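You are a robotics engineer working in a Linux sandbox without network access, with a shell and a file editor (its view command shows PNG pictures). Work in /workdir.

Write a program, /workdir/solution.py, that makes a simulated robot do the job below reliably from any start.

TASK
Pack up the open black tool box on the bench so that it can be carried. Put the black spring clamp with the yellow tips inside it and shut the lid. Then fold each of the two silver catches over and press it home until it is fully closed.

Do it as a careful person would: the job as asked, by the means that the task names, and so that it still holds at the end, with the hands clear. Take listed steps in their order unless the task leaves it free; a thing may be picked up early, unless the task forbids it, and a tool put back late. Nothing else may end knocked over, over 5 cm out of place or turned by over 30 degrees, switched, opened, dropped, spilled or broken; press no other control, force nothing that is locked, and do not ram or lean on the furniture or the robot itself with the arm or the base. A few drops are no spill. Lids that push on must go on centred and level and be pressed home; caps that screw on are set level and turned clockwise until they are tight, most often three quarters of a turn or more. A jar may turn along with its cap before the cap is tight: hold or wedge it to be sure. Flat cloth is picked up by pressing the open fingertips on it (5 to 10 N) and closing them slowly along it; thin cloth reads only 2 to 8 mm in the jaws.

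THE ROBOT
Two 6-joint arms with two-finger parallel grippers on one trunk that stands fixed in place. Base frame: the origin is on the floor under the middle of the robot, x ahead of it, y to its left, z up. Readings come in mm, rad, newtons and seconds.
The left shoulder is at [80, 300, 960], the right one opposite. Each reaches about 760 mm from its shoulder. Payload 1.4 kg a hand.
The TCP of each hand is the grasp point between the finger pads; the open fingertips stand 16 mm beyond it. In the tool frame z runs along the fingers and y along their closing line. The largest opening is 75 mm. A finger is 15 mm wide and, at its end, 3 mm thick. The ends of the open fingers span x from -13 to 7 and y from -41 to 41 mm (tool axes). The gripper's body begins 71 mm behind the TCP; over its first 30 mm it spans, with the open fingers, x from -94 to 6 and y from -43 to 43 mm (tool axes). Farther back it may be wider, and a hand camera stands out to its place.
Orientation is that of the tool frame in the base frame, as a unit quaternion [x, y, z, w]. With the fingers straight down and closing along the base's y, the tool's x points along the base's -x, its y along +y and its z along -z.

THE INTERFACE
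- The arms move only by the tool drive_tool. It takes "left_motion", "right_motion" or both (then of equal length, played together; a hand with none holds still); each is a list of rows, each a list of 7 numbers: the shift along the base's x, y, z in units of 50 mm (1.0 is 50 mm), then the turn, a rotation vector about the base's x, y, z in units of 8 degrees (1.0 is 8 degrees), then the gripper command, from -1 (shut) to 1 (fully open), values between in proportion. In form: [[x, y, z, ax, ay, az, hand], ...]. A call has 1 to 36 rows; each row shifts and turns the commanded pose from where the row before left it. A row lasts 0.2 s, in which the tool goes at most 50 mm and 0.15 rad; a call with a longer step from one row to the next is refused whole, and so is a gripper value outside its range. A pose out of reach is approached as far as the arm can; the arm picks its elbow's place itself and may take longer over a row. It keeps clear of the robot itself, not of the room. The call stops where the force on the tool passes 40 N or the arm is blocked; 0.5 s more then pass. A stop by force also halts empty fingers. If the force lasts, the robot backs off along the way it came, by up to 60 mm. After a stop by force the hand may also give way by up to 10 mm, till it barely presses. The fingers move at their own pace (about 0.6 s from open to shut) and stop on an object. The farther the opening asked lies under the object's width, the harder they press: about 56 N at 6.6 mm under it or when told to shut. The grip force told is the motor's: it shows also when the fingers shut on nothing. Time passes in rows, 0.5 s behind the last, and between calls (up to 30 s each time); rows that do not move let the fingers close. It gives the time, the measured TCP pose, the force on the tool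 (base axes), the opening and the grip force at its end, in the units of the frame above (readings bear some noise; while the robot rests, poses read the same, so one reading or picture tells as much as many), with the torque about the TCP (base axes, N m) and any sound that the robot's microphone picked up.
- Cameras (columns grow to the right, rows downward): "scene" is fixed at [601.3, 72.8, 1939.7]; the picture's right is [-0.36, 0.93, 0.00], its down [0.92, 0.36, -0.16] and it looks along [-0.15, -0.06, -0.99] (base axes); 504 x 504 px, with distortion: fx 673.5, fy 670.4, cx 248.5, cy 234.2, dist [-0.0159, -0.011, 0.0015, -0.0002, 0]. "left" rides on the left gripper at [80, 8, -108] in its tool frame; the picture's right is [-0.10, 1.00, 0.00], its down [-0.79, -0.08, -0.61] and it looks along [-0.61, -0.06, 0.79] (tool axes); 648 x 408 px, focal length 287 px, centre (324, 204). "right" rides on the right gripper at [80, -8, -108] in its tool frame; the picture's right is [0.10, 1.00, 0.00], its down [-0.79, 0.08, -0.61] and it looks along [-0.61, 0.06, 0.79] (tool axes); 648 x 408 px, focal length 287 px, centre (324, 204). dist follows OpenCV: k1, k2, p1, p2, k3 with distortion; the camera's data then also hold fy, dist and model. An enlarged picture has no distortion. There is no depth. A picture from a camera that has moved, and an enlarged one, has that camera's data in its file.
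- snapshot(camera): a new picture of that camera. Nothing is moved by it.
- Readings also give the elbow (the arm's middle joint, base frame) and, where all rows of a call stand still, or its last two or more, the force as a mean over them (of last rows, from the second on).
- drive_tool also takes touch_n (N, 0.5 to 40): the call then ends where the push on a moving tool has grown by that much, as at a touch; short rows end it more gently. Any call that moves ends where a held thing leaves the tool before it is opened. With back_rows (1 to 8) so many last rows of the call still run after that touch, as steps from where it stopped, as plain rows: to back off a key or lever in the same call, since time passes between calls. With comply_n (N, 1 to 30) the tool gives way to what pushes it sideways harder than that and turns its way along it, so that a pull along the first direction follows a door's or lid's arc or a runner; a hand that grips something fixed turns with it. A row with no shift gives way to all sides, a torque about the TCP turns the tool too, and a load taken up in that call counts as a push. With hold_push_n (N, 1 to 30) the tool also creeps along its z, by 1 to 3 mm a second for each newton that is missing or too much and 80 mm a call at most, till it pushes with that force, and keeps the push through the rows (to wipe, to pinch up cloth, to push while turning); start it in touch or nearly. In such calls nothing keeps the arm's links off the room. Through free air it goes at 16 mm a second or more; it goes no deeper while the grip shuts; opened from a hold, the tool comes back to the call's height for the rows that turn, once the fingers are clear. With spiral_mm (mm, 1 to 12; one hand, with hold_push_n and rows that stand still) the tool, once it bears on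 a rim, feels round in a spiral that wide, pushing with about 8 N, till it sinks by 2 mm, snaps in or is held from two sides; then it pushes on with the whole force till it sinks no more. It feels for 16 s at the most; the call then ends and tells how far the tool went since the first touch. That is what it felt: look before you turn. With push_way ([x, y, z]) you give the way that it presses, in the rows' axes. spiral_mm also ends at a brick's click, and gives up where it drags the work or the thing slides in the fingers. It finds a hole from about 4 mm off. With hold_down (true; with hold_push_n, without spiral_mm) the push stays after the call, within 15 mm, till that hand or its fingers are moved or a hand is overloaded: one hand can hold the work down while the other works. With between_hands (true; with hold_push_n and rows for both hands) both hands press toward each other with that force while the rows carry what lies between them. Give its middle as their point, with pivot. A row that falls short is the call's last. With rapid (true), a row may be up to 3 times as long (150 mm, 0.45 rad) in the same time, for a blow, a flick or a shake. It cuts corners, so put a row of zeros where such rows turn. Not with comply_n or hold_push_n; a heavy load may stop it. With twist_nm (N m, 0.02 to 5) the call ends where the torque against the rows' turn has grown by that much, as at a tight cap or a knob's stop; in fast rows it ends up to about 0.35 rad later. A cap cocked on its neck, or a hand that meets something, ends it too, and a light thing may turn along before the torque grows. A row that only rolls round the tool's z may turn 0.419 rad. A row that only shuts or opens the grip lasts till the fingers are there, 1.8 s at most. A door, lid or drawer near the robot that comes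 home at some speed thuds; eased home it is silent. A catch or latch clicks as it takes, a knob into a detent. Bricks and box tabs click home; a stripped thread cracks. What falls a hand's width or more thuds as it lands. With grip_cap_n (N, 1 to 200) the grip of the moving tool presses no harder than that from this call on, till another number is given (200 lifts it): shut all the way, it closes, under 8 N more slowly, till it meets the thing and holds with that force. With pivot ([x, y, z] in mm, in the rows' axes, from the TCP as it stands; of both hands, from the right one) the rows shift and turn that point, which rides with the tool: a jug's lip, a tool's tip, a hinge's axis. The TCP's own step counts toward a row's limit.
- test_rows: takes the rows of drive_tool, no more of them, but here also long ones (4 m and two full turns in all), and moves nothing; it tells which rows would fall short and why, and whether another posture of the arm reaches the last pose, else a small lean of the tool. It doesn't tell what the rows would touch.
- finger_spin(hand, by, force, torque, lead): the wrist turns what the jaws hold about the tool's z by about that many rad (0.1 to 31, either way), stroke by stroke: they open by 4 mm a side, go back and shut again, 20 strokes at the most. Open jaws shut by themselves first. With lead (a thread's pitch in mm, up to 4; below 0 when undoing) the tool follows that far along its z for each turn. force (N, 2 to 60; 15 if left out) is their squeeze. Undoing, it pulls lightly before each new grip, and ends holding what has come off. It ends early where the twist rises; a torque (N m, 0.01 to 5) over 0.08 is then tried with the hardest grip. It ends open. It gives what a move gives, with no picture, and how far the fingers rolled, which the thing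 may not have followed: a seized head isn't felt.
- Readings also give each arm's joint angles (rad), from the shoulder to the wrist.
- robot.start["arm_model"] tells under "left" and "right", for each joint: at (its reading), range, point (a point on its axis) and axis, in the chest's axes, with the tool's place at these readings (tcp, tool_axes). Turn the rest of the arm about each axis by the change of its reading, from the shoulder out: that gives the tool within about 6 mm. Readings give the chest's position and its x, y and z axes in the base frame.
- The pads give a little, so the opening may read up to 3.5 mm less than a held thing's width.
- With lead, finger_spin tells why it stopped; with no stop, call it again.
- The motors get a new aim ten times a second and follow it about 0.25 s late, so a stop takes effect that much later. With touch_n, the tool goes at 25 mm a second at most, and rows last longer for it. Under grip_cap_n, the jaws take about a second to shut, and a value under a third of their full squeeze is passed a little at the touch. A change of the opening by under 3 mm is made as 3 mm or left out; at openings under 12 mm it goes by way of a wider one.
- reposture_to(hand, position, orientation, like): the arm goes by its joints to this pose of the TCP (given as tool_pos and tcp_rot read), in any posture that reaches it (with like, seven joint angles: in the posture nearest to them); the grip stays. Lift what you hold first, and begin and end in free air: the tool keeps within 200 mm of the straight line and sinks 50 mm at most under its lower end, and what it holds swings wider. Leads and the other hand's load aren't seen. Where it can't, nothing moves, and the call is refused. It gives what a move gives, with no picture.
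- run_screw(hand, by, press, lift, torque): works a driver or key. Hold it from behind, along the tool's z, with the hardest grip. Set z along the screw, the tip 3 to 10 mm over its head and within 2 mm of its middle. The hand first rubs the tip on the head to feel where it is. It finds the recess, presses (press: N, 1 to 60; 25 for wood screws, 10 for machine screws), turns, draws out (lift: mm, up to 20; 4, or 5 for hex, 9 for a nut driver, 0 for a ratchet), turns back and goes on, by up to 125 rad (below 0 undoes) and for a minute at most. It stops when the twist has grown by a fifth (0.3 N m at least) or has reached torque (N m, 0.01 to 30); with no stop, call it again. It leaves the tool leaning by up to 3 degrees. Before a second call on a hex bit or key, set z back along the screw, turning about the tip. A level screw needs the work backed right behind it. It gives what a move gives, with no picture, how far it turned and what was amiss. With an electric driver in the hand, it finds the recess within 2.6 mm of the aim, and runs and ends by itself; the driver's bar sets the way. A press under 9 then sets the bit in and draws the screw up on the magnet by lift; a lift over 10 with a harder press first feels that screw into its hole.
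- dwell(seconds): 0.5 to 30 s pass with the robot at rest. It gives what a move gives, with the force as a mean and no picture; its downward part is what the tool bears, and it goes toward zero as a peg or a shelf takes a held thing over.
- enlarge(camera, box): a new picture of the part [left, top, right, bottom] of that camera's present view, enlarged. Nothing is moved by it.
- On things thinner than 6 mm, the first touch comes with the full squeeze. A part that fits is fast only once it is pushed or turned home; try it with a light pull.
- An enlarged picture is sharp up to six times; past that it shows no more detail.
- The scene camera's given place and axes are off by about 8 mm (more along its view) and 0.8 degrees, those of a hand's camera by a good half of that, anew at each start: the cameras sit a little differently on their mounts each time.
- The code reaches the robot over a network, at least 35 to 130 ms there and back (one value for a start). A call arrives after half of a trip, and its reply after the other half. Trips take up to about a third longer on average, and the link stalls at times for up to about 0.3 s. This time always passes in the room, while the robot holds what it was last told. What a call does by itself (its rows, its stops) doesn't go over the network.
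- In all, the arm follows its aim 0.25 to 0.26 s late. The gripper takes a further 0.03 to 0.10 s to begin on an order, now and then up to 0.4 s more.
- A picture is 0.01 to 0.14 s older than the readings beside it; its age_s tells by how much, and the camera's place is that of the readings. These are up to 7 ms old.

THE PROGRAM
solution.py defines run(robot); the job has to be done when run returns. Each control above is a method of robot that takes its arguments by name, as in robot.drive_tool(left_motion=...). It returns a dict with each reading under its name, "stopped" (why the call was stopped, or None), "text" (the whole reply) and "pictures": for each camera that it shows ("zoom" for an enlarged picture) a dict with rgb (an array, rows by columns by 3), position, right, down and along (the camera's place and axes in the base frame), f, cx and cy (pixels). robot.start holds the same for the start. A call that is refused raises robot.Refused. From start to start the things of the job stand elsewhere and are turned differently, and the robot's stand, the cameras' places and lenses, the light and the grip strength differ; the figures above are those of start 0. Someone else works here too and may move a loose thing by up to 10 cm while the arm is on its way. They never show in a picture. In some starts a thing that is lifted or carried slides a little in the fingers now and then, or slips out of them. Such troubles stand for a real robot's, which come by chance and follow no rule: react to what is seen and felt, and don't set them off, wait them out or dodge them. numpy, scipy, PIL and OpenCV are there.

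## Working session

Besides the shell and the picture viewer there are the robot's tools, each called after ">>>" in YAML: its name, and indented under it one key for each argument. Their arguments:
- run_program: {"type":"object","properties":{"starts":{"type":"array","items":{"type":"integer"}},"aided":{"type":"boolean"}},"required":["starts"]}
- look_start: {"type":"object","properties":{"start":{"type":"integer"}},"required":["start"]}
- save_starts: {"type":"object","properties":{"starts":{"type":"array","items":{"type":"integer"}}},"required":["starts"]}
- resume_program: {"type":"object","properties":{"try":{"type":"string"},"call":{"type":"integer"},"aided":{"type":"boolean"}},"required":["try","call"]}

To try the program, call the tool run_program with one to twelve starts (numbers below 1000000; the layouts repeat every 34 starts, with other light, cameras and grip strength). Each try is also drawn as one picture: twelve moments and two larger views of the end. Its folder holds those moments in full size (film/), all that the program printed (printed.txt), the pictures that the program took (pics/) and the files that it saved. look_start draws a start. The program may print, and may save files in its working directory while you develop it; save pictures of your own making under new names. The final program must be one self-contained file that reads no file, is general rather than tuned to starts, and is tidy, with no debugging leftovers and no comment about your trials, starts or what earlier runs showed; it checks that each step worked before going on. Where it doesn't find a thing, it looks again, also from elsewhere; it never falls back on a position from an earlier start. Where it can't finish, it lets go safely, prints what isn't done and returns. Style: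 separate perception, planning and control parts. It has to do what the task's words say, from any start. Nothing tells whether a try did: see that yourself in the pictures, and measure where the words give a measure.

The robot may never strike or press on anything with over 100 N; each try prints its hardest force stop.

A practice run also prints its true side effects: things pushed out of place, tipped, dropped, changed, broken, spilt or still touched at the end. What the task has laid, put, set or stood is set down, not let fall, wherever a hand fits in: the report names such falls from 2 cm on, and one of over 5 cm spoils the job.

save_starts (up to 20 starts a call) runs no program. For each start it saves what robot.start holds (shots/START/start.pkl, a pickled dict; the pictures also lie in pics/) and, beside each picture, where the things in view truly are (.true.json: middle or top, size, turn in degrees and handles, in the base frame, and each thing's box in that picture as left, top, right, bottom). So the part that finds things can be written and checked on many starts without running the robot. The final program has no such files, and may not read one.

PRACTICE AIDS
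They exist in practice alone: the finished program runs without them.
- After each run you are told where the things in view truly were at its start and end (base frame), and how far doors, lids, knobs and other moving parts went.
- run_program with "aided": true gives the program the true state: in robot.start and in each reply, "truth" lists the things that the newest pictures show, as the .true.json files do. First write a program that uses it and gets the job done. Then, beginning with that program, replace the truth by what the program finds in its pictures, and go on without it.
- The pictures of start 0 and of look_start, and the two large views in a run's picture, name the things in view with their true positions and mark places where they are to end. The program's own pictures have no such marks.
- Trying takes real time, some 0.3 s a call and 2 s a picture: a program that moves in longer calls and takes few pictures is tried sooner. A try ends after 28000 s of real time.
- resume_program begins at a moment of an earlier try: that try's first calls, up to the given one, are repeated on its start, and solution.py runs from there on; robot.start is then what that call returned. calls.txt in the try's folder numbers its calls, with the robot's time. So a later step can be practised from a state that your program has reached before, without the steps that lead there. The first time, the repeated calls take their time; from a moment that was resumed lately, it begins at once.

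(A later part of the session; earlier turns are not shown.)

>>> run_program:
  starts: [23,24,25,26,27,28,29,30,32,33]
  aided: true

```text
start 23: the program ran to its end; ended at 232 s after 112 calls; force stops 0; side effects: none; picture: runs/027_start23/film.png
truly, at the start (base frame, mm): spring clamp middle [579.0, 223.0, 872.0], turned -155.0 degrees; tool box middle [520.0, 15.0, 921.0], turned 180.0 degrees; tool box lid middle [520.0, -159.0, 1079.0], turned to 105.0 degrees (shut 0.0, open 105.0); tool box left catch middle [632.0, 155.0, 939.0], turned to 100.0 degrees (shut 0.0, open 100.0); tool box right catch middle [408.0, 155.0, 939.0], turned to 100.0 degrees (shut 0.0, open 100.0); d tuning peg middle [433.0, -265.0, 939.0], turned to 90.0 degrees (shut -180.0, open 180.0); low e tuning peg middle [433.0, -365.0, 939.0], turned to -180.0 degrees (shut -180.0, open 180.0); microfibre cloth middle [365.0, -457.0, 863.0], its own corners [[437.0, -537.0, 863.0], [444.0, -390.0, 866.0], [297.0, -380.0, 866.0], [290.0, -527.0, 864.0]], 100% lying open; b tuning peg middle [547.0, -315.0, 939.0], turned to -90.0 degrees (shut -180.0, open 180.0); g tuning peg middle [547.0, -265.0, 939.0], turned to 0.0 degrees (shut -180.0, open 180.0); top e tuning peg middle [547.0, -365.0, 939.0], turned to 0.0 degrees (shut -180.0, open 180.0); cork neck rest middle [490.0, -530.0, 893.0], turned 90.0 degrees; marker pen middle [680.0, 200.0, 869.0], turned 90.0 degrees
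truly, at the end (base frame, mm): tool box middle [529.0, 19.0, 921.0], turned 180.0 degrees; tool box lid middle [529.0, 23.0, 1026.0], turned to -0.0 degrees (shut 0.0, open 105.0); tool box left catch middle [641.0, 131.0, 986.0], turned to 0.0 degrees (shut 0.0, open 100.0); tool box right catch middle [417.0, 133.0, 986.0], turned to 0.0 degrees (shut 0.0, open 100.0); d tuning peg middle [433.0, -265.0, 939.0], turned to 90.0 degrees (shut -180.0, open 180.0); a tuning peg middle [433.0, -315.0, 939.0], turned to -0.0 degrees (shut -180.0, open 180.0); low e tuning peg middle [433.0, -365.0, 939.0], turned to -180.0 degrees (shut -180.0, open 180.0); g tuning peg middle [547.0, -265.0, 939.0], turned to 0.0 degrees (shut -180.0, open 180.0); marker pen middle [680.0, 200.0, 869.0], turned 90.0 degrees; b tuning peg middle [547.0, -315.0, 939.0], turned to -90.0 degrees (shut -180.0, open 180.0); top e tuning peg middle [547.0, -365.0, 939.0], turned to 0.0 degrees (shut -180.0, open 180.0); microfibre cloth middle [365.0, -457.0, 863.0], its own corners [[437.0, -537.0, 863.0], [444.0, -390.0, 866.0], [297.0, -380.0, 866.0], [290.0, -527.0, 864.0]], 100% lying open
truly, parts that move: tool box lid turns from 0 (shut) to 105 (open) degrees: 105 at the start, -0 to 105 on the way, -0 at the end; tool box left catch turns from 0 (shut) to 100 (open) degrees: 100 at the start, -0 to 100 on the way, 0 at the end; tool box right catch turns from 0 (shut) to 100 (open) degrees: 100 at the start, -0 to 100 on the way, 0 at the end; d tuning peg turns from -180 (shut) to 180 (open) degrees: 90 at the start, 90 to 90 on the way, 90 at the end; low e tuning peg turns from -180 (shut) to 180 (open) degrees: -180 at the start, -180 to -180 on the way, -180 at the end; b tuning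 peg turns from -180 (shut) to 180 (open) degrees: -90 at the start, -90 to -90 on the way, -90 at the end; g tuning peg turns from -180 (shut) to 180 (open) degrees: 0 at the start, 0 to 0 on the way, 0 at the end; top e tuning peg turns from -180 (shut) to 180 (open) degrees: 0 at the start, 0 to 0 on the way, 0 at the end

start 24: the program ran to its end; ended at 240 s after 125 calls; force stops 0; side effects: none; picture: runs/027_start24/film.png
truly, at the start (base frame, mm): spring clamp middle [531.0, 160.0, 872.0], turned 156.0 degrees; tool box middle [570.0, -85.0, 921.0], turned 180.0 degrees; tool box lid middle [570.0, -259.0, 1079.0], turned to 105.0 degrees (shut 0.0, open 105.0); tool box left catch middle [682.0, 55.0, 939.0], turned to 100.0 degrees (shut 0.0, open 100.0); tool box right catch middle [458.0, 55.0, 939.0], turned to 100.0 degrees (shut 0.0, open 100.0); d tuning peg middle [483.0, -365.0, 939.0], turned to 90.0 degrees (shut -180.0, open 180.0); a tuning peg middle [483.0, -415.0, 939.0], turned to -0.0 degrees (shut -180.0, open 180.0); microfibre cloth middle [415.0, -557.0, 863.0], its own corners [[487.0, -637.0, 863.0], [494.0, -490.0, 866.0], [347.0, -480.0, 866.0], [340.0, -627.0, 864.0]], 100% lying open; g tuning peg middle [597.0, -365.0, 939.0], turned to 0.0 degrees (shut -180.0, open 180.0); cork neck rest middle [540.0, -630.0, 893.0], turned 90.0 degrees; marker pen middle [730.0, 100.0, 869.0], turned 90.0 degrees
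truly, at the end (base frame, mm): tool box middle [581.0, -81.0, 922.0], turned 179.0 degrees; tool box lid middle [581.0, -78.0, 1026.0], turned to -0.0 degrees (shut 0.0, open 105.0); tool box left catch middle [695.0, 29.0, 986.0], turned to 0.0 degrees (shut 0.0, open 100.0); tool box right catch middle [471.0, 33.0, 986.0], turned to 0.0 degrees (shut 0.0, open 100.0); d tuning peg middle [483.0, -365.0, 939.0], turned to 90.0 degrees (shut -180.0, open 180.0); a tuning peg middle [483.0, -415.0, 939.0], turned to -0.0 degrees (shut -180.0, open 180.0); marker pen middle [730.0, 100.0, 869.0], turned 90.0 degrees; low e tuning peg middle [483.0, -465.0, 939.0], turned to -180.0 degrees (shut -180.0, open 180.0); g tuning peg middle [597.0, -365.0, 939.0], turned to 0.0 degrees (shut -180.0, open 180.0); b tuning peg middle [597.0, -415.0, 939.0], turned to -90.0 degrees (shut -180.0, open 180.0)
truly, parts that move: tool box lid turns from 0 (shut) to 105 (open) degrees: 105 at the start, -0 to 105 on the way, -0 at the end; tool box left catch turns from 0 (shut) to 100 (open) degrees: 100 at the start, -0 to 100 on the way, 0 at the end; tool box right catch turns from 0 (shut) to 100 (open) degrees: 100 at the start, -0 to 100 on the way, 0 at the end; d tuning peg turns from -180 (shut) to 180 (open) degrees: 90 at the start, 90 to 90 on the way, 90 at the end; a tuning peg turns from -180 (shut) to 180 (open) degrees: -0 at the start, -0 to -0 on the way, -0 at the end; g tuning peg turns from -180 (shut) to 180 (open) degrees: 0 at the start, 0 to 0 on the way, 0 at the end; label printer lid turns from 0 (shut) to 95 (open) degrees: -0 at the start, -0 to -0 on the way, -0 at the end; low e tuning peg turns from -180 (shut) to 180 (open) degrees: -180 at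 the start, -180 to -180 on the way, -180 at the end

start 25: the program ran to its end; ended at 249 s after 115 calls; force stops 0; side effects: none; picture: runs/027_start25/film.png
truly, at the start (base frame, mm): spring clamp middle [487.0, 75.0, 872.0], turned 178.0 degrees; tool box middle [520.0, -85.0, 921.0], turned 180.0 degrees; tool box lid middle [520.0, -259.0, 1079.0], turned to 105.0 degrees (shut 0.0, open 105.0); tool box left catch middle [632.0, 55.0, 939.0], turned to 100.0 degrees (shut 0.0, open 100.0); tool box right catch middle [408.0, 55.0, 939.0], turned to 100.0 degrees (shut 0.0, open 100.0); d tuning peg middle [433.0, -365.0, 939.0], turned to 90.0 degrees (shut -180.0, open 180.0); a tuning peg middle [433.0, -415.0, 939.0], turned to -0.0 degrees (shut -180.0, open 180.0); low e tuning peg middle [433.0, -465.0, 939.0], turned to -180.0 degrees (shut -180.0, open 180.0); microfibre cloth middle [365.0, -557.0, 863.0], its own corners [[437.0, -637.0, 863.0], [444.0, -490.0, 866.0], [297.0, -480.0, 866.0], [290.0, -627.0, 864.0]], 100% lying open; g tuning peg middle [547.0, -365.0, 939.0], turned to 0.0 degrees (shut -180.0, open 180.0); b tuning peg middle [547.0, -415.0, 939.0], turned to -90.0 degrees (shut -180.0, open 180.0); top e tuning peg middle [547.0, -465.0, 939.0], turned to 0.0 degrees (shut -180.0, open 180.0); cork neck rest middle [490.0, -630.0, 893.0], turned 90.0 degrees; marker pen middle [680.0, 100.0, 869.0], turned 90.0 degrees
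truly, at the end (base frame, mm): tool box middle [532.0, -84.0, 921.0], turned -180.0 degrees; tool box lid middle [532.0, -81.0, 1026.0], turned to -0.0 degrees (shut 0.0, open 105.0); tool box left catch middle [643.0, 29.0, 986.0], turned to 0.0 degrees (shut 0.0, open 100.0); tool box right catch middle [419.0, 28.0, 986.0], turned to 0.0 degrees (shut 0.0, open 100.0); d tuning peg middle [433.0, -365.0, 939.0], turned to 90.0 degrees (shut -180.0, open 180.0); a tuning peg middle [433.0, -415.0, 939.0], turned to -0.0 degrees (shut -180.0, open 180.0); low e tuning peg middle [433.0, -465.0, 939.0], turned to -180.0 degrees (shut -180.0, open 180.0); g tuning peg middle [547.0, -365.0, 939.0], turned to 0.0 degrees (shut -180.0, open 180.0); b tuning peg middle [547.0, -415.0, 939.0], turned to -90.0 degrees (shut -180.0, open 180.0); marker pen middle [681.0, 87.0, 869.0], turned 90.0 degrees; top e tuning peg middle [547.0, -465.0, 939.0], turned to 0.0 degrees (shut -180.0, open 180.0); microfibre cloth middle [365.0, -557.0, 863.0], its own corners [[437.0, -637.0, 863.0], [444.0, -490.0, 866.0], [297.0, -480.0, 866.0], [290.0, -627.0, 864.0]], 100% lying open
truly, parts that move: tool box lid turns from 0 (shut) to 105 (open) degrees: 105 at the start, -0 to 105 on the way, -0 at the end; tool box left catch turns from 0 (shut) to 100 (open) degrees: 100 at the start, -0 to 100 on the way, 0 at the end; tool box right catch turns from 0 (shut) to 100 (open) degrees: 100 at the start, -0 to 100 on the way, 0 at the end; d tuning peg turns from -180 (shut) to 180 (open) degrees: 90 at the start, 90 to 90 on the way, 90 at the end; a tuning peg turns from -180 (shut) to 180 (open) degrees: -0 at the start, -0 to -0 on the way, -0 at the end; low e tuning peg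 turns from -180 (shut) to 180 (open) degrees: -180 at the start, -180 to -180 on the way, -180 at the end; g tuning peg turns from -180 (shut) to 180 (open) degrees: 0 at the start, 0 to 0 on the way, 0 at the end; b tuning peg turns from -180 (shut) to 180 (open) degrees: -90 at the start, -90 to -90 on the way, -90 at the end

start 26: the program ran to its end; ended at 219 s after 102 calls; force stops 0; side effects: none; picture: runs/027_start26/film.png
truly, at the start (base frame, mm): spring clamp middle [481.0, 208.0, 872.0], turned 95.0 degrees; tool box middle [520.0, 15.0, 921.0], turned 180.0 degrees; tool box lid middle [520.0, -159.0, 1079.0], turned to 105.0 degrees (shut 0.0, open 105.0); tool box left catch middle [632.0, 155.0, 939.0], turned to 100.0 degrees (shut 0.0, open 100.0); tool box right catch middle [408.0, 155.0, 939.0], turned to 100.0 degrees (shut 0.0, open 100.0); microfibre cloth middle [365.0, -457.0, 863.0], its own corners [[437.0, -537.0, 863.0], [444.0, -390.0, 866.0], [297.0, -380.0, 866.0], [290.0, -527.0, 864.0]], 100% lying open; b tuning peg middle [547.0, -315.0, 939.0], turned to -90.0 degrees (shut -180.0, open 180.0); top e tuning peg middle [547.0, -365.0, 939.0], turned to 0.0 degrees (shut -180.0, open 180.0); cork neck rest middle [490.0, -530.0, 893.0], turned 90.0 degrees; marker pen middle [680.0, 200.0, 869.0], turned 90.0 degrees
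truly, at the end (base frame, mm): tool box middle [525.0, 17.0, 921.0], turned -180.0 degrees; tool box lid middle [525.0, 20.0, 1026.0], turned to -0.0 degrees (shut 0.0, open 105.0); tool box left catch middle [636.0, 130.0, 986.0], turned to 0.0 degrees (shut 0.0, open 100.0); tool box right catch middle [412.0, 129.0, 986.0], turned to 0.0 degrees (shut 0.0, open 100.0); d tuning peg middle [433.0, -265.0, 939.0], turned to 90.0 degrees (shut -180.0, open 180.0); a tuning peg middle [433.0, -315.0, 939.0], turned to -0.0 degrees (shut -180.0, open 180.0); low e tuning peg middle [433.0, -365.0, 939.0], turned to -180.0 degrees (shut -180.0, open 180.0); g tuning peg middle [547.0, -265.0, 939.0], turned to 0.0 degrees (shut -180.0, open 180.0); b tuning peg middle [547.0, -315.0, 939.0], turned to -90.0 degrees (shut -180.0, open 180.0); marker pen middle [680.0, 200.0, 869.0], turned 90.0 degrees; top e tuning peg middle [547.0, -365.0, 939.0], turned to 0.0 degrees (shut -180.0, open 180.0)
truly, parts that move: tool box lid turns from 0 (shut) to 105 (open) degrees: 105 at the start, -0 to 105 on the way, -0 at the end; tool box left catch turns from 0 (shut) to 100 (open) degrees: 100 at the start, -0 to 100 on the way, 0 at the end; tool box right catch turns from 0 (shut) to 100 (open) degrees: 100 at the start, 0 to 100 on the way, 0 at the end; b tuning peg turns from -180 (shut) to 180 (open) degrees: -90 at the start, -90 to -90 on the way, -90 at the end; top e tuning peg turns from -180 (shut) to 180 (open) degrees: 0 at the start, 0 to 0 on the way, 0 at the end; guitar low e string slides from 0 (shut) to 3 (open) mm: -0 at the start, -0 to -0 on the way, -0 at the end; guitar a string slides from 0 (shut) to 3 (open) mm: -0 at the start, -0 to -0 on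 the way, -0 at the end; guitar d string slides from 0 (shut) to 3 (open) mm: -0 at the start, -0 to -0 on the way, -0 at the end

start 27: the program ran to its end; ended at 243 s after 111 calls; force stops 0; side effects: none; picture: runs/027_start27/film.png
truly, at the start (base frame, mm): spring clamp middle [480.0, 186.0, 872.0], turned 160.0 degrees; tool box middle [520.0, -35.0, 921.0], turned 180.0 degrees; tool box lid middle [520.0, -209.0, 1079.0], turned to 105.0 degrees (shut 0.0, open 105.0); tool box left catch middle [632.0, 105.0, 939.0], turned to 100.0 degrees (shut 0.0, open 100.0); tool box right catch middle [408.0, 105.0, 939.0], turned to 100.0 degrees (shut 0.0, open 100.0); a tuning peg middle [433.0, -365.0, 939.0], turned to -0.0 degrees (shut -180.0, open 180.0); low e tuning peg middle [433.0, -415.0, 939.0], turned to -180.0 degrees (shut -180.0, open 180.0); microfibre cloth middle [365.0, -507.0, 863.0], its own corners [[437.0, -587.0, 863.0], [444.0, -440.0, 866.0], [297.0, -430.0, 866.0], [290.0, -577.0, 864.0]], 100% lying open; g tuning peg middle [547.0, -315.0, 939.0], turned to 0.0 degrees (shut -180.0, open 180.0); b tuning peg middle [547.0, -365.0, 939.0], turned to -90.0 degrees (shut -180.0, open 180.0); top e tuning peg middle [547.0, -415.0, 939.0], turned to 0.0 degrees (shut -180.0, open 180.0); marker pen middle [680.0, 150.0, 869.0], turned 90.0 degrees; cork neck rest middle [490.0, -580.0, 893.0], turned 90.0 degrees
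truly, at the end (base frame, mm): tool box middle [526.0, -28.0, 921.0], turned 180.0 degrees; tool box lid middle [526.0, -25.0, 1026.0], turned to -0.0 degrees (shut 0.0, open 105.0); tool box left catch middle [638.0, 84.0, 986.0], turned to 0.0 degrees (shut 0.0, open 100.0); tool box right catch middle [414.0, 85.0, 986.0], turned to 0.0 degrees (shut 0.0, open 100.0); d tuning peg middle [433.0, -315.0, 939.0], turned to 90.0 degrees (shut -180.0, open 180.0); a tuning peg middle [433.0, -365.0, 939.0], turned to -0.0 degrees (shut -180.0, open 180.0); low e tuning peg middle [433.0, -415.0, 939.0], turned to -180.0 degrees (shut -180.0, open 180.0); marker pen middle [680.0, 148.0, 869.0], turned 90.0 degrees; g tuning peg middle [547.0, -315.0, 939.0], turned to 0.0 degrees (shut -180.0, open 180.0); b tuning peg middle [547.0, -365.0, 939.0], turned to -90.0 degrees (shut -180.0, open 180.0)
truly, parts that move: tool box lid turns from 0 (shut) to 105 (open) degrees: 105 at the start, -0 to 105 on the way, -0 at the end; tool box left catch turns from 0 (shut) to 100 (open) degrees: 100 at the start, -0 to 100 on the way, 0 at the end; tool box right catch turns from 0 (shut) to 100 (open) degrees: 100 at the start, -0 to 100 on the way, 0 at the end; a tuning peg turns from -180 (shut) to 180 (open) degrees: -0 at the start, -0 to -0 on the way, -0 at the end; low e tuning peg turns from -180 (shut) to 180 (open) degrees: -180 at the start, -180 to -180 on the way, -180 at the end; g tuning peg turns from -180 (shut) to 180 (open) degrees: 0 at the start, 0 to 0 on the way, 0 at the end; b tuning peg turns from -180 (shut) to 180 (open) degrees: -90 at the start, -90 to -90 on the way, -90 at the end; top e tuning peg turns from -180 (shut) to 180 (open) degrees: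 0 at the start, 0 to 0 on the way, 0 at the end

start 28: the program ran to its end; ended at 264 s after 55 calls; force stops 0; side effects: none; picture: runs/027_start28/film.png
truly, at the start (base frame, mm): spring clamp middle [656.0, 115.0, 872.0], turned -3.0 degrees; tool box middle [620.0, -85.0, 921.0], turned 180.0 degrees; tool box lid middle [620.0, -259.0, 1079.0], turned to 105.0 degrees (shut 0.0, open 105.0); tool box left catch middle [732.0, 55.0, 939.0], turned to 100.0 degrees (shut 0.0, open 100.0); tool box right catch middle [508.0, 55.0, 939.0], turned to 100.0 degrees (shut 0.0, open 100.0); a tuning peg middle [533.0, -415.0, 939.0], turned to -0.0 degrees (shut -180.0, open 180.0); microfibre cloth middle [465.0, -557.0, 863.0], its own corners [[537.0, -637.0, 863.0], [544.0, -490.0, 866.0], [397.0, -480.0, 866.0], [390.0, -627.0, 864.0]], 100% lying open; low e tuning peg middle [533.0, -465.0, 939.0], turned to -180.0 degrees (shut -180.0, open 180.0); b tuning peg middle [647.0, -415.0, 939.0], turned to -90.0 degrees (shut -180.0, open 180.0); top e tuning peg middle [647.0, -465.0, 939.0], turned to 0.0 degrees (shut -180.0, open 180.0); cork neck rest middle [590.0, -630.0, 893.0], turned 90.0 degrees; marker pen middle [780.0, 100.0, 869.0], turned 90.0 degrees
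truly, at the end (base frame, mm): spring clamp middle [656.0, 115.0, 872.0], turned -3.0 degrees; tool box middle [620.0, -85.0, 921.0], turned 180.0 degrees; tool box lid middle [620.0, -259.0, 1079.0], turned to 105.0 degrees (shut 0.0, open 105.0); tool box left catch middle [732.0, 55.0, 939.0], turned to 100.0 degrees (shut 0.0, open 100.0); tool box right catch middle [508.0, 55.0, 939.0], turned to 100.0 degrees (shut 0.0, open 100.0); d tuning peg middle [533.0, -365.0, 939.0], turned to 90.0 degrees (shut -180.0, open 180.0); a tuning peg middle [533.0, -415.0, 939.0], turned to -0.0 degrees (shut -180.0, open 180.0); low e tuning peg middle [533.0, -465.0, 939.0], turned to -180.0 degrees (shut -180.0, open 180.0); marker pen middle [780.0, 100.0, 869.0], turned 90.0 degrees; g tuning peg middle [647.0, -365.0, 939.0], turned to 0.0 degrees (shut -180.0, open 180.0); b tuning peg middle [647.0, -415.0, 939.0], turned to -90.0 degrees (shut -180.0, open 180.0)
truly, parts that move: tool box lid turns from 0 (shut) to 105 (open) degrees: 105 at the start, 105 to 105 on the way, 105 at the end; tool box left catch turns from 0 (shut) to 100 (open) degrees: 100 at the start, 100 to 100 on the way, 100 at the end; tool box right catch turns from 0 (shut) to 100 (open) degrees: 100 at the start, 100 to 100 on the way, 100 at the end; a tuning peg turns from -180 (shut) to 180 (open) degrees: -0 at the start, -0 to -0 on the way, -0 at the end; low e tuning peg turns from -180 (shut) to 180 (open) degrees: -180 at the start, -180 to -180 on the way, -180 at the end; b tuning peg turns from -180 (shut) to 180 (open) degrees: -90 at the start, -90 to -90 on the way, -90 at the end; top e tuning peg turns from -180 (shut) to 180 (open) degrees: 0 at the start, 0 to 0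 on the way, 0 at the end; d tuning peg turns from -180 (shut) to 180 (open) degrees: 90 at the start, 90 to 90 on the way, 90 at the end
Not done: putting the clamp in the box (the clamp lies where the hand cannot take it).
Not done: shutting the lid (a step before it is not done).
Not done: closing the near catch (a step before it is not done).
Not done: closing the far catch (a step before it is not done).

start 29: the program ran to its end; ended at 228 s after 108 calls; force stops 0; side effects: none; picture: runs/027_start29/film.png
truly, at the start (base frame, mm): spring clamp middle [559.0, 117.0, 872.0], turned -54.0 degrees; tool box middle [520.0, -85.0, 921.0], turned 180.0 degrees; tool box lid middle [520.0, -259.0, 1079.0], turned to 105.0 degrees (shut 0.0, open 105.0); tool box left catch middle [632.0, 55.0, 939.0], turned to 100.0 degrees (shut 0.0, open 100.0); tool box right catch middle [408.0, 55.0, 939.0], turned to 100.0 degrees (shut 0.0, open 100.0); microfibre cloth middle [365.0, -557.0, 863.0], its own corners [[437.0, -637.0, 863.0], [444.0, -490.0, 866.0], [297.0, -480.0, 866.0], [290.0, -627.0, 864.0]], 100% lying open; plectrum middle [329.0, -689.0, 861.0], turned -130.0 degrees; cork neck rest middle [490.0, -630.0, 893.0], turned 90.0 degrees; marker pen middle [680.0, 100.0, 869.0], turned 90.0 degrees; plectrum middle [361.0, -728.0, 861.0], turned 160.0 degrees; plectrum middle [332.0, -770.0, 861.0], turned 90.0 degrees
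truly, at the end (base frame, mm): tool box middle [526.0, -82.0, 921.0], turned -180.0 degrees; tool box lid middle [526.0, -79.0, 1026.0], turned to -0.0 degrees (shut 0.0, open 105.0); tool box left catch middle [637.0, 31.0, 986.0], turned to 0.0 degrees (shut 0.0, open 100.0); tool box right catch middle [413.0, 29.0, 986.0], turned to 0.0 degrees (shut 0.0, open 100.0); d tuning peg middle [433.0, -365.0, 939.0], turned to 90.0 degrees (shut -180.0, open 180.0); a tuning peg middle [433.0, -415.0, 939.0], turned to -0.0 degrees (shut -180.0, open 180.0); low e tuning peg middle [433.0, -465.0, 939.0], turned to -180.0 degrees (shut -180.0, open 180.0); marker pen middle [680.0, 97.0, 869.0], turned 90.0 degrees; g tuning peg middle [547.0, -365.0, 939.0], turned to 0.0 degrees (shut -180.0, open 180.0)
truly, parts that move: tool box lid turns from 0 (shut) to 105 (open) degrees: 105 at the start, -0 to 105 on the way, -0 at the end; tool box left catch turns from 0 (shut) to 100 (open) degrees: 100 at the start, -0 to 100 on the way, 0 at the end; tool box right catch turns from 0 (shut) to 100 (open) degrees: 100 at the start, 0 to 100 on the way, 0 at the end; guitar low e string slides from 0 (shut) to 3 (open) mm: -0 at the start, -0 to -0 on the way, -0 at the end; guitar a string slides from 0 (shut) to 3 (open) mm: -0 at the start, -0 to -0 on the way, -0 at the end; guitar d string slides from 0 (shut) to 3 (open) mm: -0 at the start, -0 to -0 on the way, -0 at the end; label printer lid turns from 0 (shut) to 95 (open) degrees: -0 at the start, -0 to -0 on the way, -0 at the end; d tuning peg turns from -180 (shut) to 180 (open) degrees: 90 at the start, 90 to 90 on the way, 90 at the end

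start 30: the program ran to its end; ended at 241 s after 107 calls; force stops 0; side effects: none; picture: runs/027_start30/film.png
truly, at the start (base frame, mm): spring clamp middle [551.0, 242.0, 872.0], turned 135.0 degrees; tool box middle [570.0, 15.0, 921.0], turned 180.0 degrees; tool box lid middle [570.0, -159.0, 1079.0], turned to 105.0 degrees (shut 0.0, open 105.0); tool box left catch middle [682.0, 155.0, 939.0], turned to 100.0 degrees (shut 0.0, open 100.0); tool box right catch middle [458.0, 155.0, 939.0], turned to 100.0 degrees (shut 0.0, open 100.0); a tuning peg middle [483.0, -315.0, 939.0], turned to -0.0 degrees (shut -180.0, open 180.0); microfibre cloth middle [415.0, -457.0, 863.0], its own corners [[487.0, -537.0, 863.0], [494.0, -390.0, 866.0], [347.0, -380.0, 866.0], [340.0, -527.0, 864.0]], 100% lying open; low e tuning peg middle [483.0, -365.0, 939.0], turned to -180.0 degrees (shut -180.0, open 180.0); b tuning peg middle [597.0, -315.0, 939.0], turned to -90.0 degrees (shut -180.0, open 180.0); g tuning peg middle [597.0, -265.0, 939.0], turned to 0.0 degrees (shut -180.0, open 180.0); top e tuning peg middle [597.0, -365.0, 939.0], turned to 0.0 degrees (shut -180.0, open 180.0); cork neck rest middle [540.0, -530.0, 893.0], turned 90.0 degrees; marker pen middle [730.0, 200.0, 869.0], turned 90.0 degrees
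truly, at the end (base frame, mm): tool box middle [578.0, 20.0, 921.0], turned -179.0 degrees; tool box lid middle [578.0, 23.0, 1026.0], turned to -0.0 degrees (shut 0.0, open 105.0); tool box left catch middle [689.0, 133.0, 986.0], turned to 0.0 degrees (shut 0.0, open 100.0); tool box right catch middle [465.0, 131.0, 986.0], turned to 0.0 degrees (shut 0.0, open 100.0); d tuning peg middle [483.0, -265.0, 939.0], turned to 90.0 degrees (shut -180.0, open 180.0); a tuning peg middle [483.0, -315.0, 939.0], turned to -0.0 degrees (shut -180.0, open 180.0); low e tuning peg middle [483.0, -365.0, 939.0], turned to -180.0 degrees (shut -180.0, open 180.0); g tuning peg middle [597.0, -265.0, 939.0], turned to 0.0 degrees (shut -180.0, open 180.0); b tuning peg middle [597.0, -315.0, 939.0], turned to -90.0 degrees (shut -180.0, open 180.0); marker pen middle [730.0, 200.0, 869.0], turned 90.0 degrees; top e tuning peg middle [597.0, -365.0, 939.0], turned to 0.0 degrees (shut -180.0, open 180.0); microfibre cloth middle [415.0, -457.0, 863.0], its own corners [[487.0, -537.0, 863.0], [494.0, -390.0, 866.0], [347.0, -380.0, 866.0], [340.0, -527.0, 864.0]], 100% lying open
truly, parts that move: tool box lid turns from 0 (shut) to 105 (open) degrees: 105 at the start, -0 to 105 on the way, -0 at the end; tool box left catch turns from 0 (shut) to 100 (open) degrees: 100 at the start, -0 to 100 on the way, 0 at the end; tool box right catch turns from 0 (shut) to 100 (open) degrees: 100 at the start, 0 to 100 on the way, 0 at the end; a tuning peg turns from -180 (shut) to 180 (open) degrees: -0 at the start, -0 to -0 on the way, -0 at the end; low e tuning peg turns from -180 (shut) to 180 (open) degrees: -180 at the start, -180 to -180 on the way, -180 at the end; b tuning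 peg turns from -180 (shut) to 180 (open) degrees: -90 at the start, -90 to -90 on the way, -90 at the end; g tuning peg turns from -180 (shut) to 180 (open) degrees: 0 at the start, 0 to 0 on the way, 0 at the end; top e tuning peg turns from -180 (shut) to 180 (open) degrees: 0 at the start, 0 to 0 on the way, 0 at the end

start 32: the program ran to its end; ended at 240 s after 111 calls; force stops 0; side effects: none; picture: runs/027_start32/film.png
truly, at the start (base frame, mm): spring clamp middle [574.0, 113.0, 872.0], turned -173.0 degrees; tool box middle [520.0, -85.0, 921.0], turned 180.0 degrees; tool box lid middle [520.0, -259.0, 1079.0], turned to 105.0 degrees (shut 0.0, open 105.0); tool box left catch middle [632.0, 55.0, 939.0], turned to 100.0 degrees (shut 0.0, open 100.0); tool box right catch middle [408.0, 55.0, 939.0], turned to 100.0 degrees (shut 0.0, open 100.0); a tuning peg middle [433.0, -415.0, 939.0], turned to -0.0 degrees (shut -180.0, open 180.0); low e tuning peg middle [433.0, -465.0, 939.0], turned to -180.0 degrees (shut -180.0, open 180.0); microfibre cloth middle [365.0, -557.0, 863.0], its own corners [[437.0, -637.0, 863.0], [444.0, -490.0, 866.0], [297.0, -480.0, 866.0], [290.0, -627.0, 864.0]], 100% lying open; b tuning peg middle [547.0, -415.0, 939.0], turned to -90.0 degrees (shut -180.0, open 180.0); top e tuning peg middle [547.0, -465.0, 939.0], turned to 0.0 degrees (shut -180.0, open 180.0); cork neck rest middle [490.0, -630.0, 893.0], turned 90.0 degrees; marker pen middle [680.0, 100.0, 869.0], turned 90.0 degrees
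truly, at the end (base frame, mm): tool box middle [526.0, -82.0, 921.0], turned -180.0 degrees; tool box lid middle [526.0, -79.0, 1026.0], turned to -0.0 degrees (shut 0.0, open 105.0); tool box left catch middle [637.0, 31.0, 986.0], turned to 0.0 degrees (shut 0.0, open 100.0); tool box right catch middle [413.0, 30.0, 986.0], turned to 0.0 degrees (shut 0.0, open 100.0); d tuning peg middle [433.0, -365.0, 939.0], turned to 90.0 degrees (shut -180.0, open 180.0); a tuning peg middle [433.0, -415.0, 939.0], turned to -0.0 degrees (shut -180.0, open 180.0); low e tuning peg middle [433.0, -465.0, 939.0], turned to -180.0 degrees (shut -180.0, open 180.0); marker pen middle [680.0, 95.0, 869.0], turned 90.0 degrees; g tuning peg middle [547.0, -365.0, 939.0], turned to 0.0 degrees (shut -180.0, open 180.0); b tuning peg middle [547.0, -415.0, 939.0], turned to -90.0 degrees (shut -180.0, open 180.0)
truly, parts that move: tool box lid turns from 0 (shut) to 105 (open) degrees: 105 at the start, -0 to 105 on the way, -0 at the end; tool box left catch turns from 0 (shut) to 100 (open) degrees: 100 at the start, -0 to 100 on the way, 0 at the end; tool box right catch turns from 0 (shut) to 100 (open) degrees: 100 at the start, -0 to 100 on the way, 0 at the end; a tuning peg turns from -180 (shut) to 180 (open) degrees: -0 at the start, -0 to -0 on the way, -0 at the end; low e tuning peg turns from -180 (shut) to 180 (open) degrees: -180 at the start, -180 to -180 on the way, -180 at the end; b tuning peg turns from -180 (shut) to 180 (open) degrees: -90 at the start, -90 to -90 on the way, -90 at the end; top e tuning peg turns from -180 (shut) to 180 (open) degrees: 0 at the start, 0 to 0 on the way, 0 at the end; guitar low e string slides from 0 (shut) to 3 (open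) mm: -0 at the start, -0 to -0 on the way, -0 at the end

start 33: the program ran to its end; ended at 245 s after 111 calls; force stops 0; side effects: none; picture: runs/027_start33/film.png
truly, at the start (base frame, mm): spring clamp middle [476.0, 141.0, 872.0], turned 30.0 degrees; tool box middle [520.0, -85.0, 921.0], turned 180.0 degrees; tool box lid middle [520.0, -259.0, 1079.0], turned to 105.0 degrees (shut 0.0, open 105.0); tool box left catch middle [632.0, 55.0, 939.0], turned to 100.0 degrees (shut 0.0, open 100.0); tool box right catch middle [408.0, 55.0, 939.0], turned to 100.0 degrees (shut 0.0, open 100.0); a tuning peg middle [433.0, -415.0, 939.0], turned to -0.0 degrees (shut -180.0, open 180.0); low e tuning peg middle [433.0, -465.0, 939.0], turned to -180.0 degrees (shut -180.0, open 180.0); microfibre cloth middle [365.0, -557.0, 863.0], its own corners [[437.0, -637.0, 863.0], [444.0, -490.0, 866.0], [297.0, -480.0, 866.0], [290.0, -627.0, 864.0]], 100% lying open; b tuning peg middle [547.0, -415.0, 939.0], turned to -90.0 degrees (shut -180.0, open 180.0); top e tuning peg middle [547.0, -465.0, 939.0], turned to 0.0 degrees (shut -180.0, open 180.0); cork neck rest middle [490.0, -630.0, 893.0], turned 90.0 degrees; marker pen middle [680.0, 100.0, 869.0], turned 90.0 degrees
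truly, at the end (base frame, mm): tool box middle [527.0, -84.0, 921.0], turned -180.0 degrees; tool box lid middle [527.0, -80.0, 1026.0], turned to -0.0 degrees (shut 0.0, open 105.0); tool box left catch middle [639.0, 29.0, 986.0], turned to 0.0 degrees (shut 0.0, open 100.0); tool box right catch middle [415.0, 29.0, 986.0], turned to 0.0 degrees (shut 0.0, open 100.0); d tuning peg middle [433.0, -365.0, 939.0], turned to 90.0 degrees (shut -180.0, open 180.0); a tuning peg middle [433.0, -415.0, 939.0], turned to -0.0 degrees (shut -180.0, open 180.0); marker pen middle [680.0, 100.0, 869.0], turned 90.0 degrees; low e tuning peg middle [433.0, -465.0, 939.0], turned to -180.0 degrees (shut -180.0, open 180.0); g tuning peg middle [547.0, -365.0, 939.0], turned to 0.0 degrees (shut -180.0, open 180.0); b tuning peg middle [547.0, -415.0, 939.0], turned to -90.0 degrees (shut -180.0, open 180.0)
truly, parts that move: tool box lid turns from 0 (shut) to 105 (open) degrees: 105 at the start, -0 to 105 on the way, -0 at the end; tool box left catch turns from 0 (shut) to 100 (open) degrees: 100 at the start, -0 to 100 on the way, 0 at the end; tool box right catch turns from 0 (shut) to 100 (open) degrees: 100 at the start, -0 to 100 on the way, 0 at the end; a tuning peg turns from -180 (shut) to 180 (open) degrees: -0 at the start, -0 to -0 on the way, -0 at the end; low e tuning peg turns from -180 (shut) to 180 (open) degrees: -180 at the start, -180 to -180 on the way, -180 at the end; b tuning peg turns from -180 (shut) to 180 (open) degrees: -90 at the start, -90 to -90 on the way, -90 at the end; top e tuning peg turns from -180 (shut) to 180 (open) degrees: 0 at the start, 0 to 0 on the way, 0 at the end; guitar low e string slides from 0 (shut) to 3 (open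) mm: -0 at the start, -0 to -0 on the way, -0 at the end
```

```bash
cd /workdir; wc -l src/*.py; ls runs | tail -15; cut -c1-170 runs/027_start28/dbg.txt | sed 's/TRUE box.*100.0\]//' | head -60
```

```text
  106 src/p0_geometry.py
   50 src/p1_shapes.py
  274 src/p2_vision.py
  116 src/p3_finding.py
  116 src/p3b_eyes.py
  272 src/p4_planning.py
  283 src/p5_moves.py
  153 src/p6_control.py
  289 src/p7_task.py
 1659 total
026_start17
026_start18
026_start19
026_start20
026_start22
027_start23
027_start24
027_start25
027_start26
027_start27
027_start28
027_start29
027_start30
027_start32
027_start33
[0] survey
  [1/p1] find_box  -> True [(0.83, 447, 181), (0.77, 447, 156)]   1.1s
    [2] follow l at [-256.  435.  154.] err [-0.6  0.5 -1. ] 0.2d F [ 1. -0. -2.] w 75 
    [3] follow r at [-276. -364.  154.] err [-0.5 -0.4 -0.8] 0.6d F [-0.  0. -2.] w 75 
[3] stow_clamp
[3] find_clamp
[3] take_bearings left
    [4] follow l at [-89. 366. 244.] err [ 2.6 -0.  -2.4] 0.3d F [-2. -1. -2.] w 75 
  [5/p2] watch_box  -> [105.0] [(0.83, 464, 192), (0.83, 464, 192)]   0.5s
  [6/p3] sight_box left -> True lid 105.0 [(0.91, 246, 97)] hand+=[ 2.5 -2.7  7.3 -0.5 -3.6 -0.4]  0.2s
  [7/p4] find_clamp  -> True [(0.91, 105, 19), (0.89, 94, 17), (0.88, 94, 17)]   clamp err [-0.9  1.9  0.4] 2.6s
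[7] take_clamp
[7] reach_for_clamp
  raised in reach_for_clamp: Mishap('the clamp lies where the hand cannot take it')
  raised in take_clamp: Mishap('the clamp lies where the hand cannot take it')
  raised in stow_clamp: Mishap('the clamp lies where the hand cannot take it')
[7] draw_back
[7] stow_clamp
[7] find_clamp
[7] take_bearings left
    [8] follow l at [-93. 366. 247.] err [-0.6 -0.1  0.2] 0.4d F [-3. -1. -2.] w 75 
  [9/p5] watch_box  -> [105.0] [(0.83, 464, 192), (0.83, 464, 192)]   clamp err [-0.9  1.9  0.4] 0.5s
  [10/p6] sight_box left -> True lid 105.0 [(0.92, 255, 99)] hand+=[-0.1 -0.  -0.8 -0.1 -0.2  0.4]  clamp err [-0.9  1.9  
  [11/p7] find_clamp  -> True [(0.91, 105, 19), (0.88, 94, 17), (0.87, 93, 16)]   clamp err [-0.9  1.8  0.4] 2.5s
[11] take_clamp
[11] reach_for_clamp
  raised in reach_for_clamp: Mishap('the clamp lies where the hand cannot take it')
  raised in take_clamp: Mishap('the clamp lies where the hand cannot take it')
  raised in stow_clamp: Mishap('the clamp lies where the hand cannot take it')
[11] draw_back
[11] stow_clamp
[11] find_clamp
[11] take_bearings left
    [12] follow l at [-92. 367. 247.] err [-0.3  1.   0.1] 0.1d F [-5. -1. -4.] w 75 
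  [13/p8] watch_box  -> [105.0] [(0.83, 464, 193), (0.83, 464, 192)]   clamp err [-0.9  1.8  0.4] 0.4s
  [14/p9] sight_box left -> True lid 105.0 [(0.91, 258, 100)] hand+=[ 0.7 -2.  -0.3 -0.1 -0.2 -0.3]  clamp err [-0.9  1.8 
  [15/p10] find_clamp  -> True [(0.91, 105, 19), (0.89, 94, 17), (0.88, 94, 17)]   clamp err [-0.9  1.8  0.2] 2.4s
[15] take_clamp
[15] reach_for_clamp
  raised in reach_for_clamp: Mishap('the clamp lies where the hand cannot take it')
  raised in take_clamp: Mishap('the clamp lies where the hand cannot take it')
  raised in stow_clamp: Mishap('the clamp lies where the hand cannot take it')
[15] draw_back
[15] stow_clamp
[15] find_clamp
[15] take_bearings left
    [16] follow l at [-93. 367. 248.] err [-1.5  0.7  1.1] 0.6d F [-3. -2. -4.] w 75 
  [17/p11] watch_box  -> [105.0] [(0.84, 464, 194), (0.84, 464, 193)]   clamp err [-0.9  1.8  0.2] 0.4s
  [18/p12] sight_box left -> True lid 105.0 [(0.9, 259, 99)] hand+=[-0.1 -0.3  0.2  0.   0.  -0. ]  clamp err [-0.9  1.8  
  [19/p13] find_clamp  -> True [(0.91, 105, 19), (0.89, 94, 17), (0.88, 94, 17)]   clamp err [-0.9  1.9  0.5] 2.1s
[19] take_clamp
[19] reach_for_clamp
  raised in reach_for_clamp: Mishap('the clamp lies where the hand cannot take it')
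  raised in take_clamp: Mishap('the clamp lies where the hand cannot take it')
  raised in stow_clamp: Mishap('the clamp lies where the hand cannot take it')
[19] draw_back
[19] stow_clamp
[19] find_clamp
[19] take_bearings left
    [20] follow l at [-91. 366. 247.] err [1.  0.4 0.1] 0.2d F [4. 1. 3.] w 75 
```

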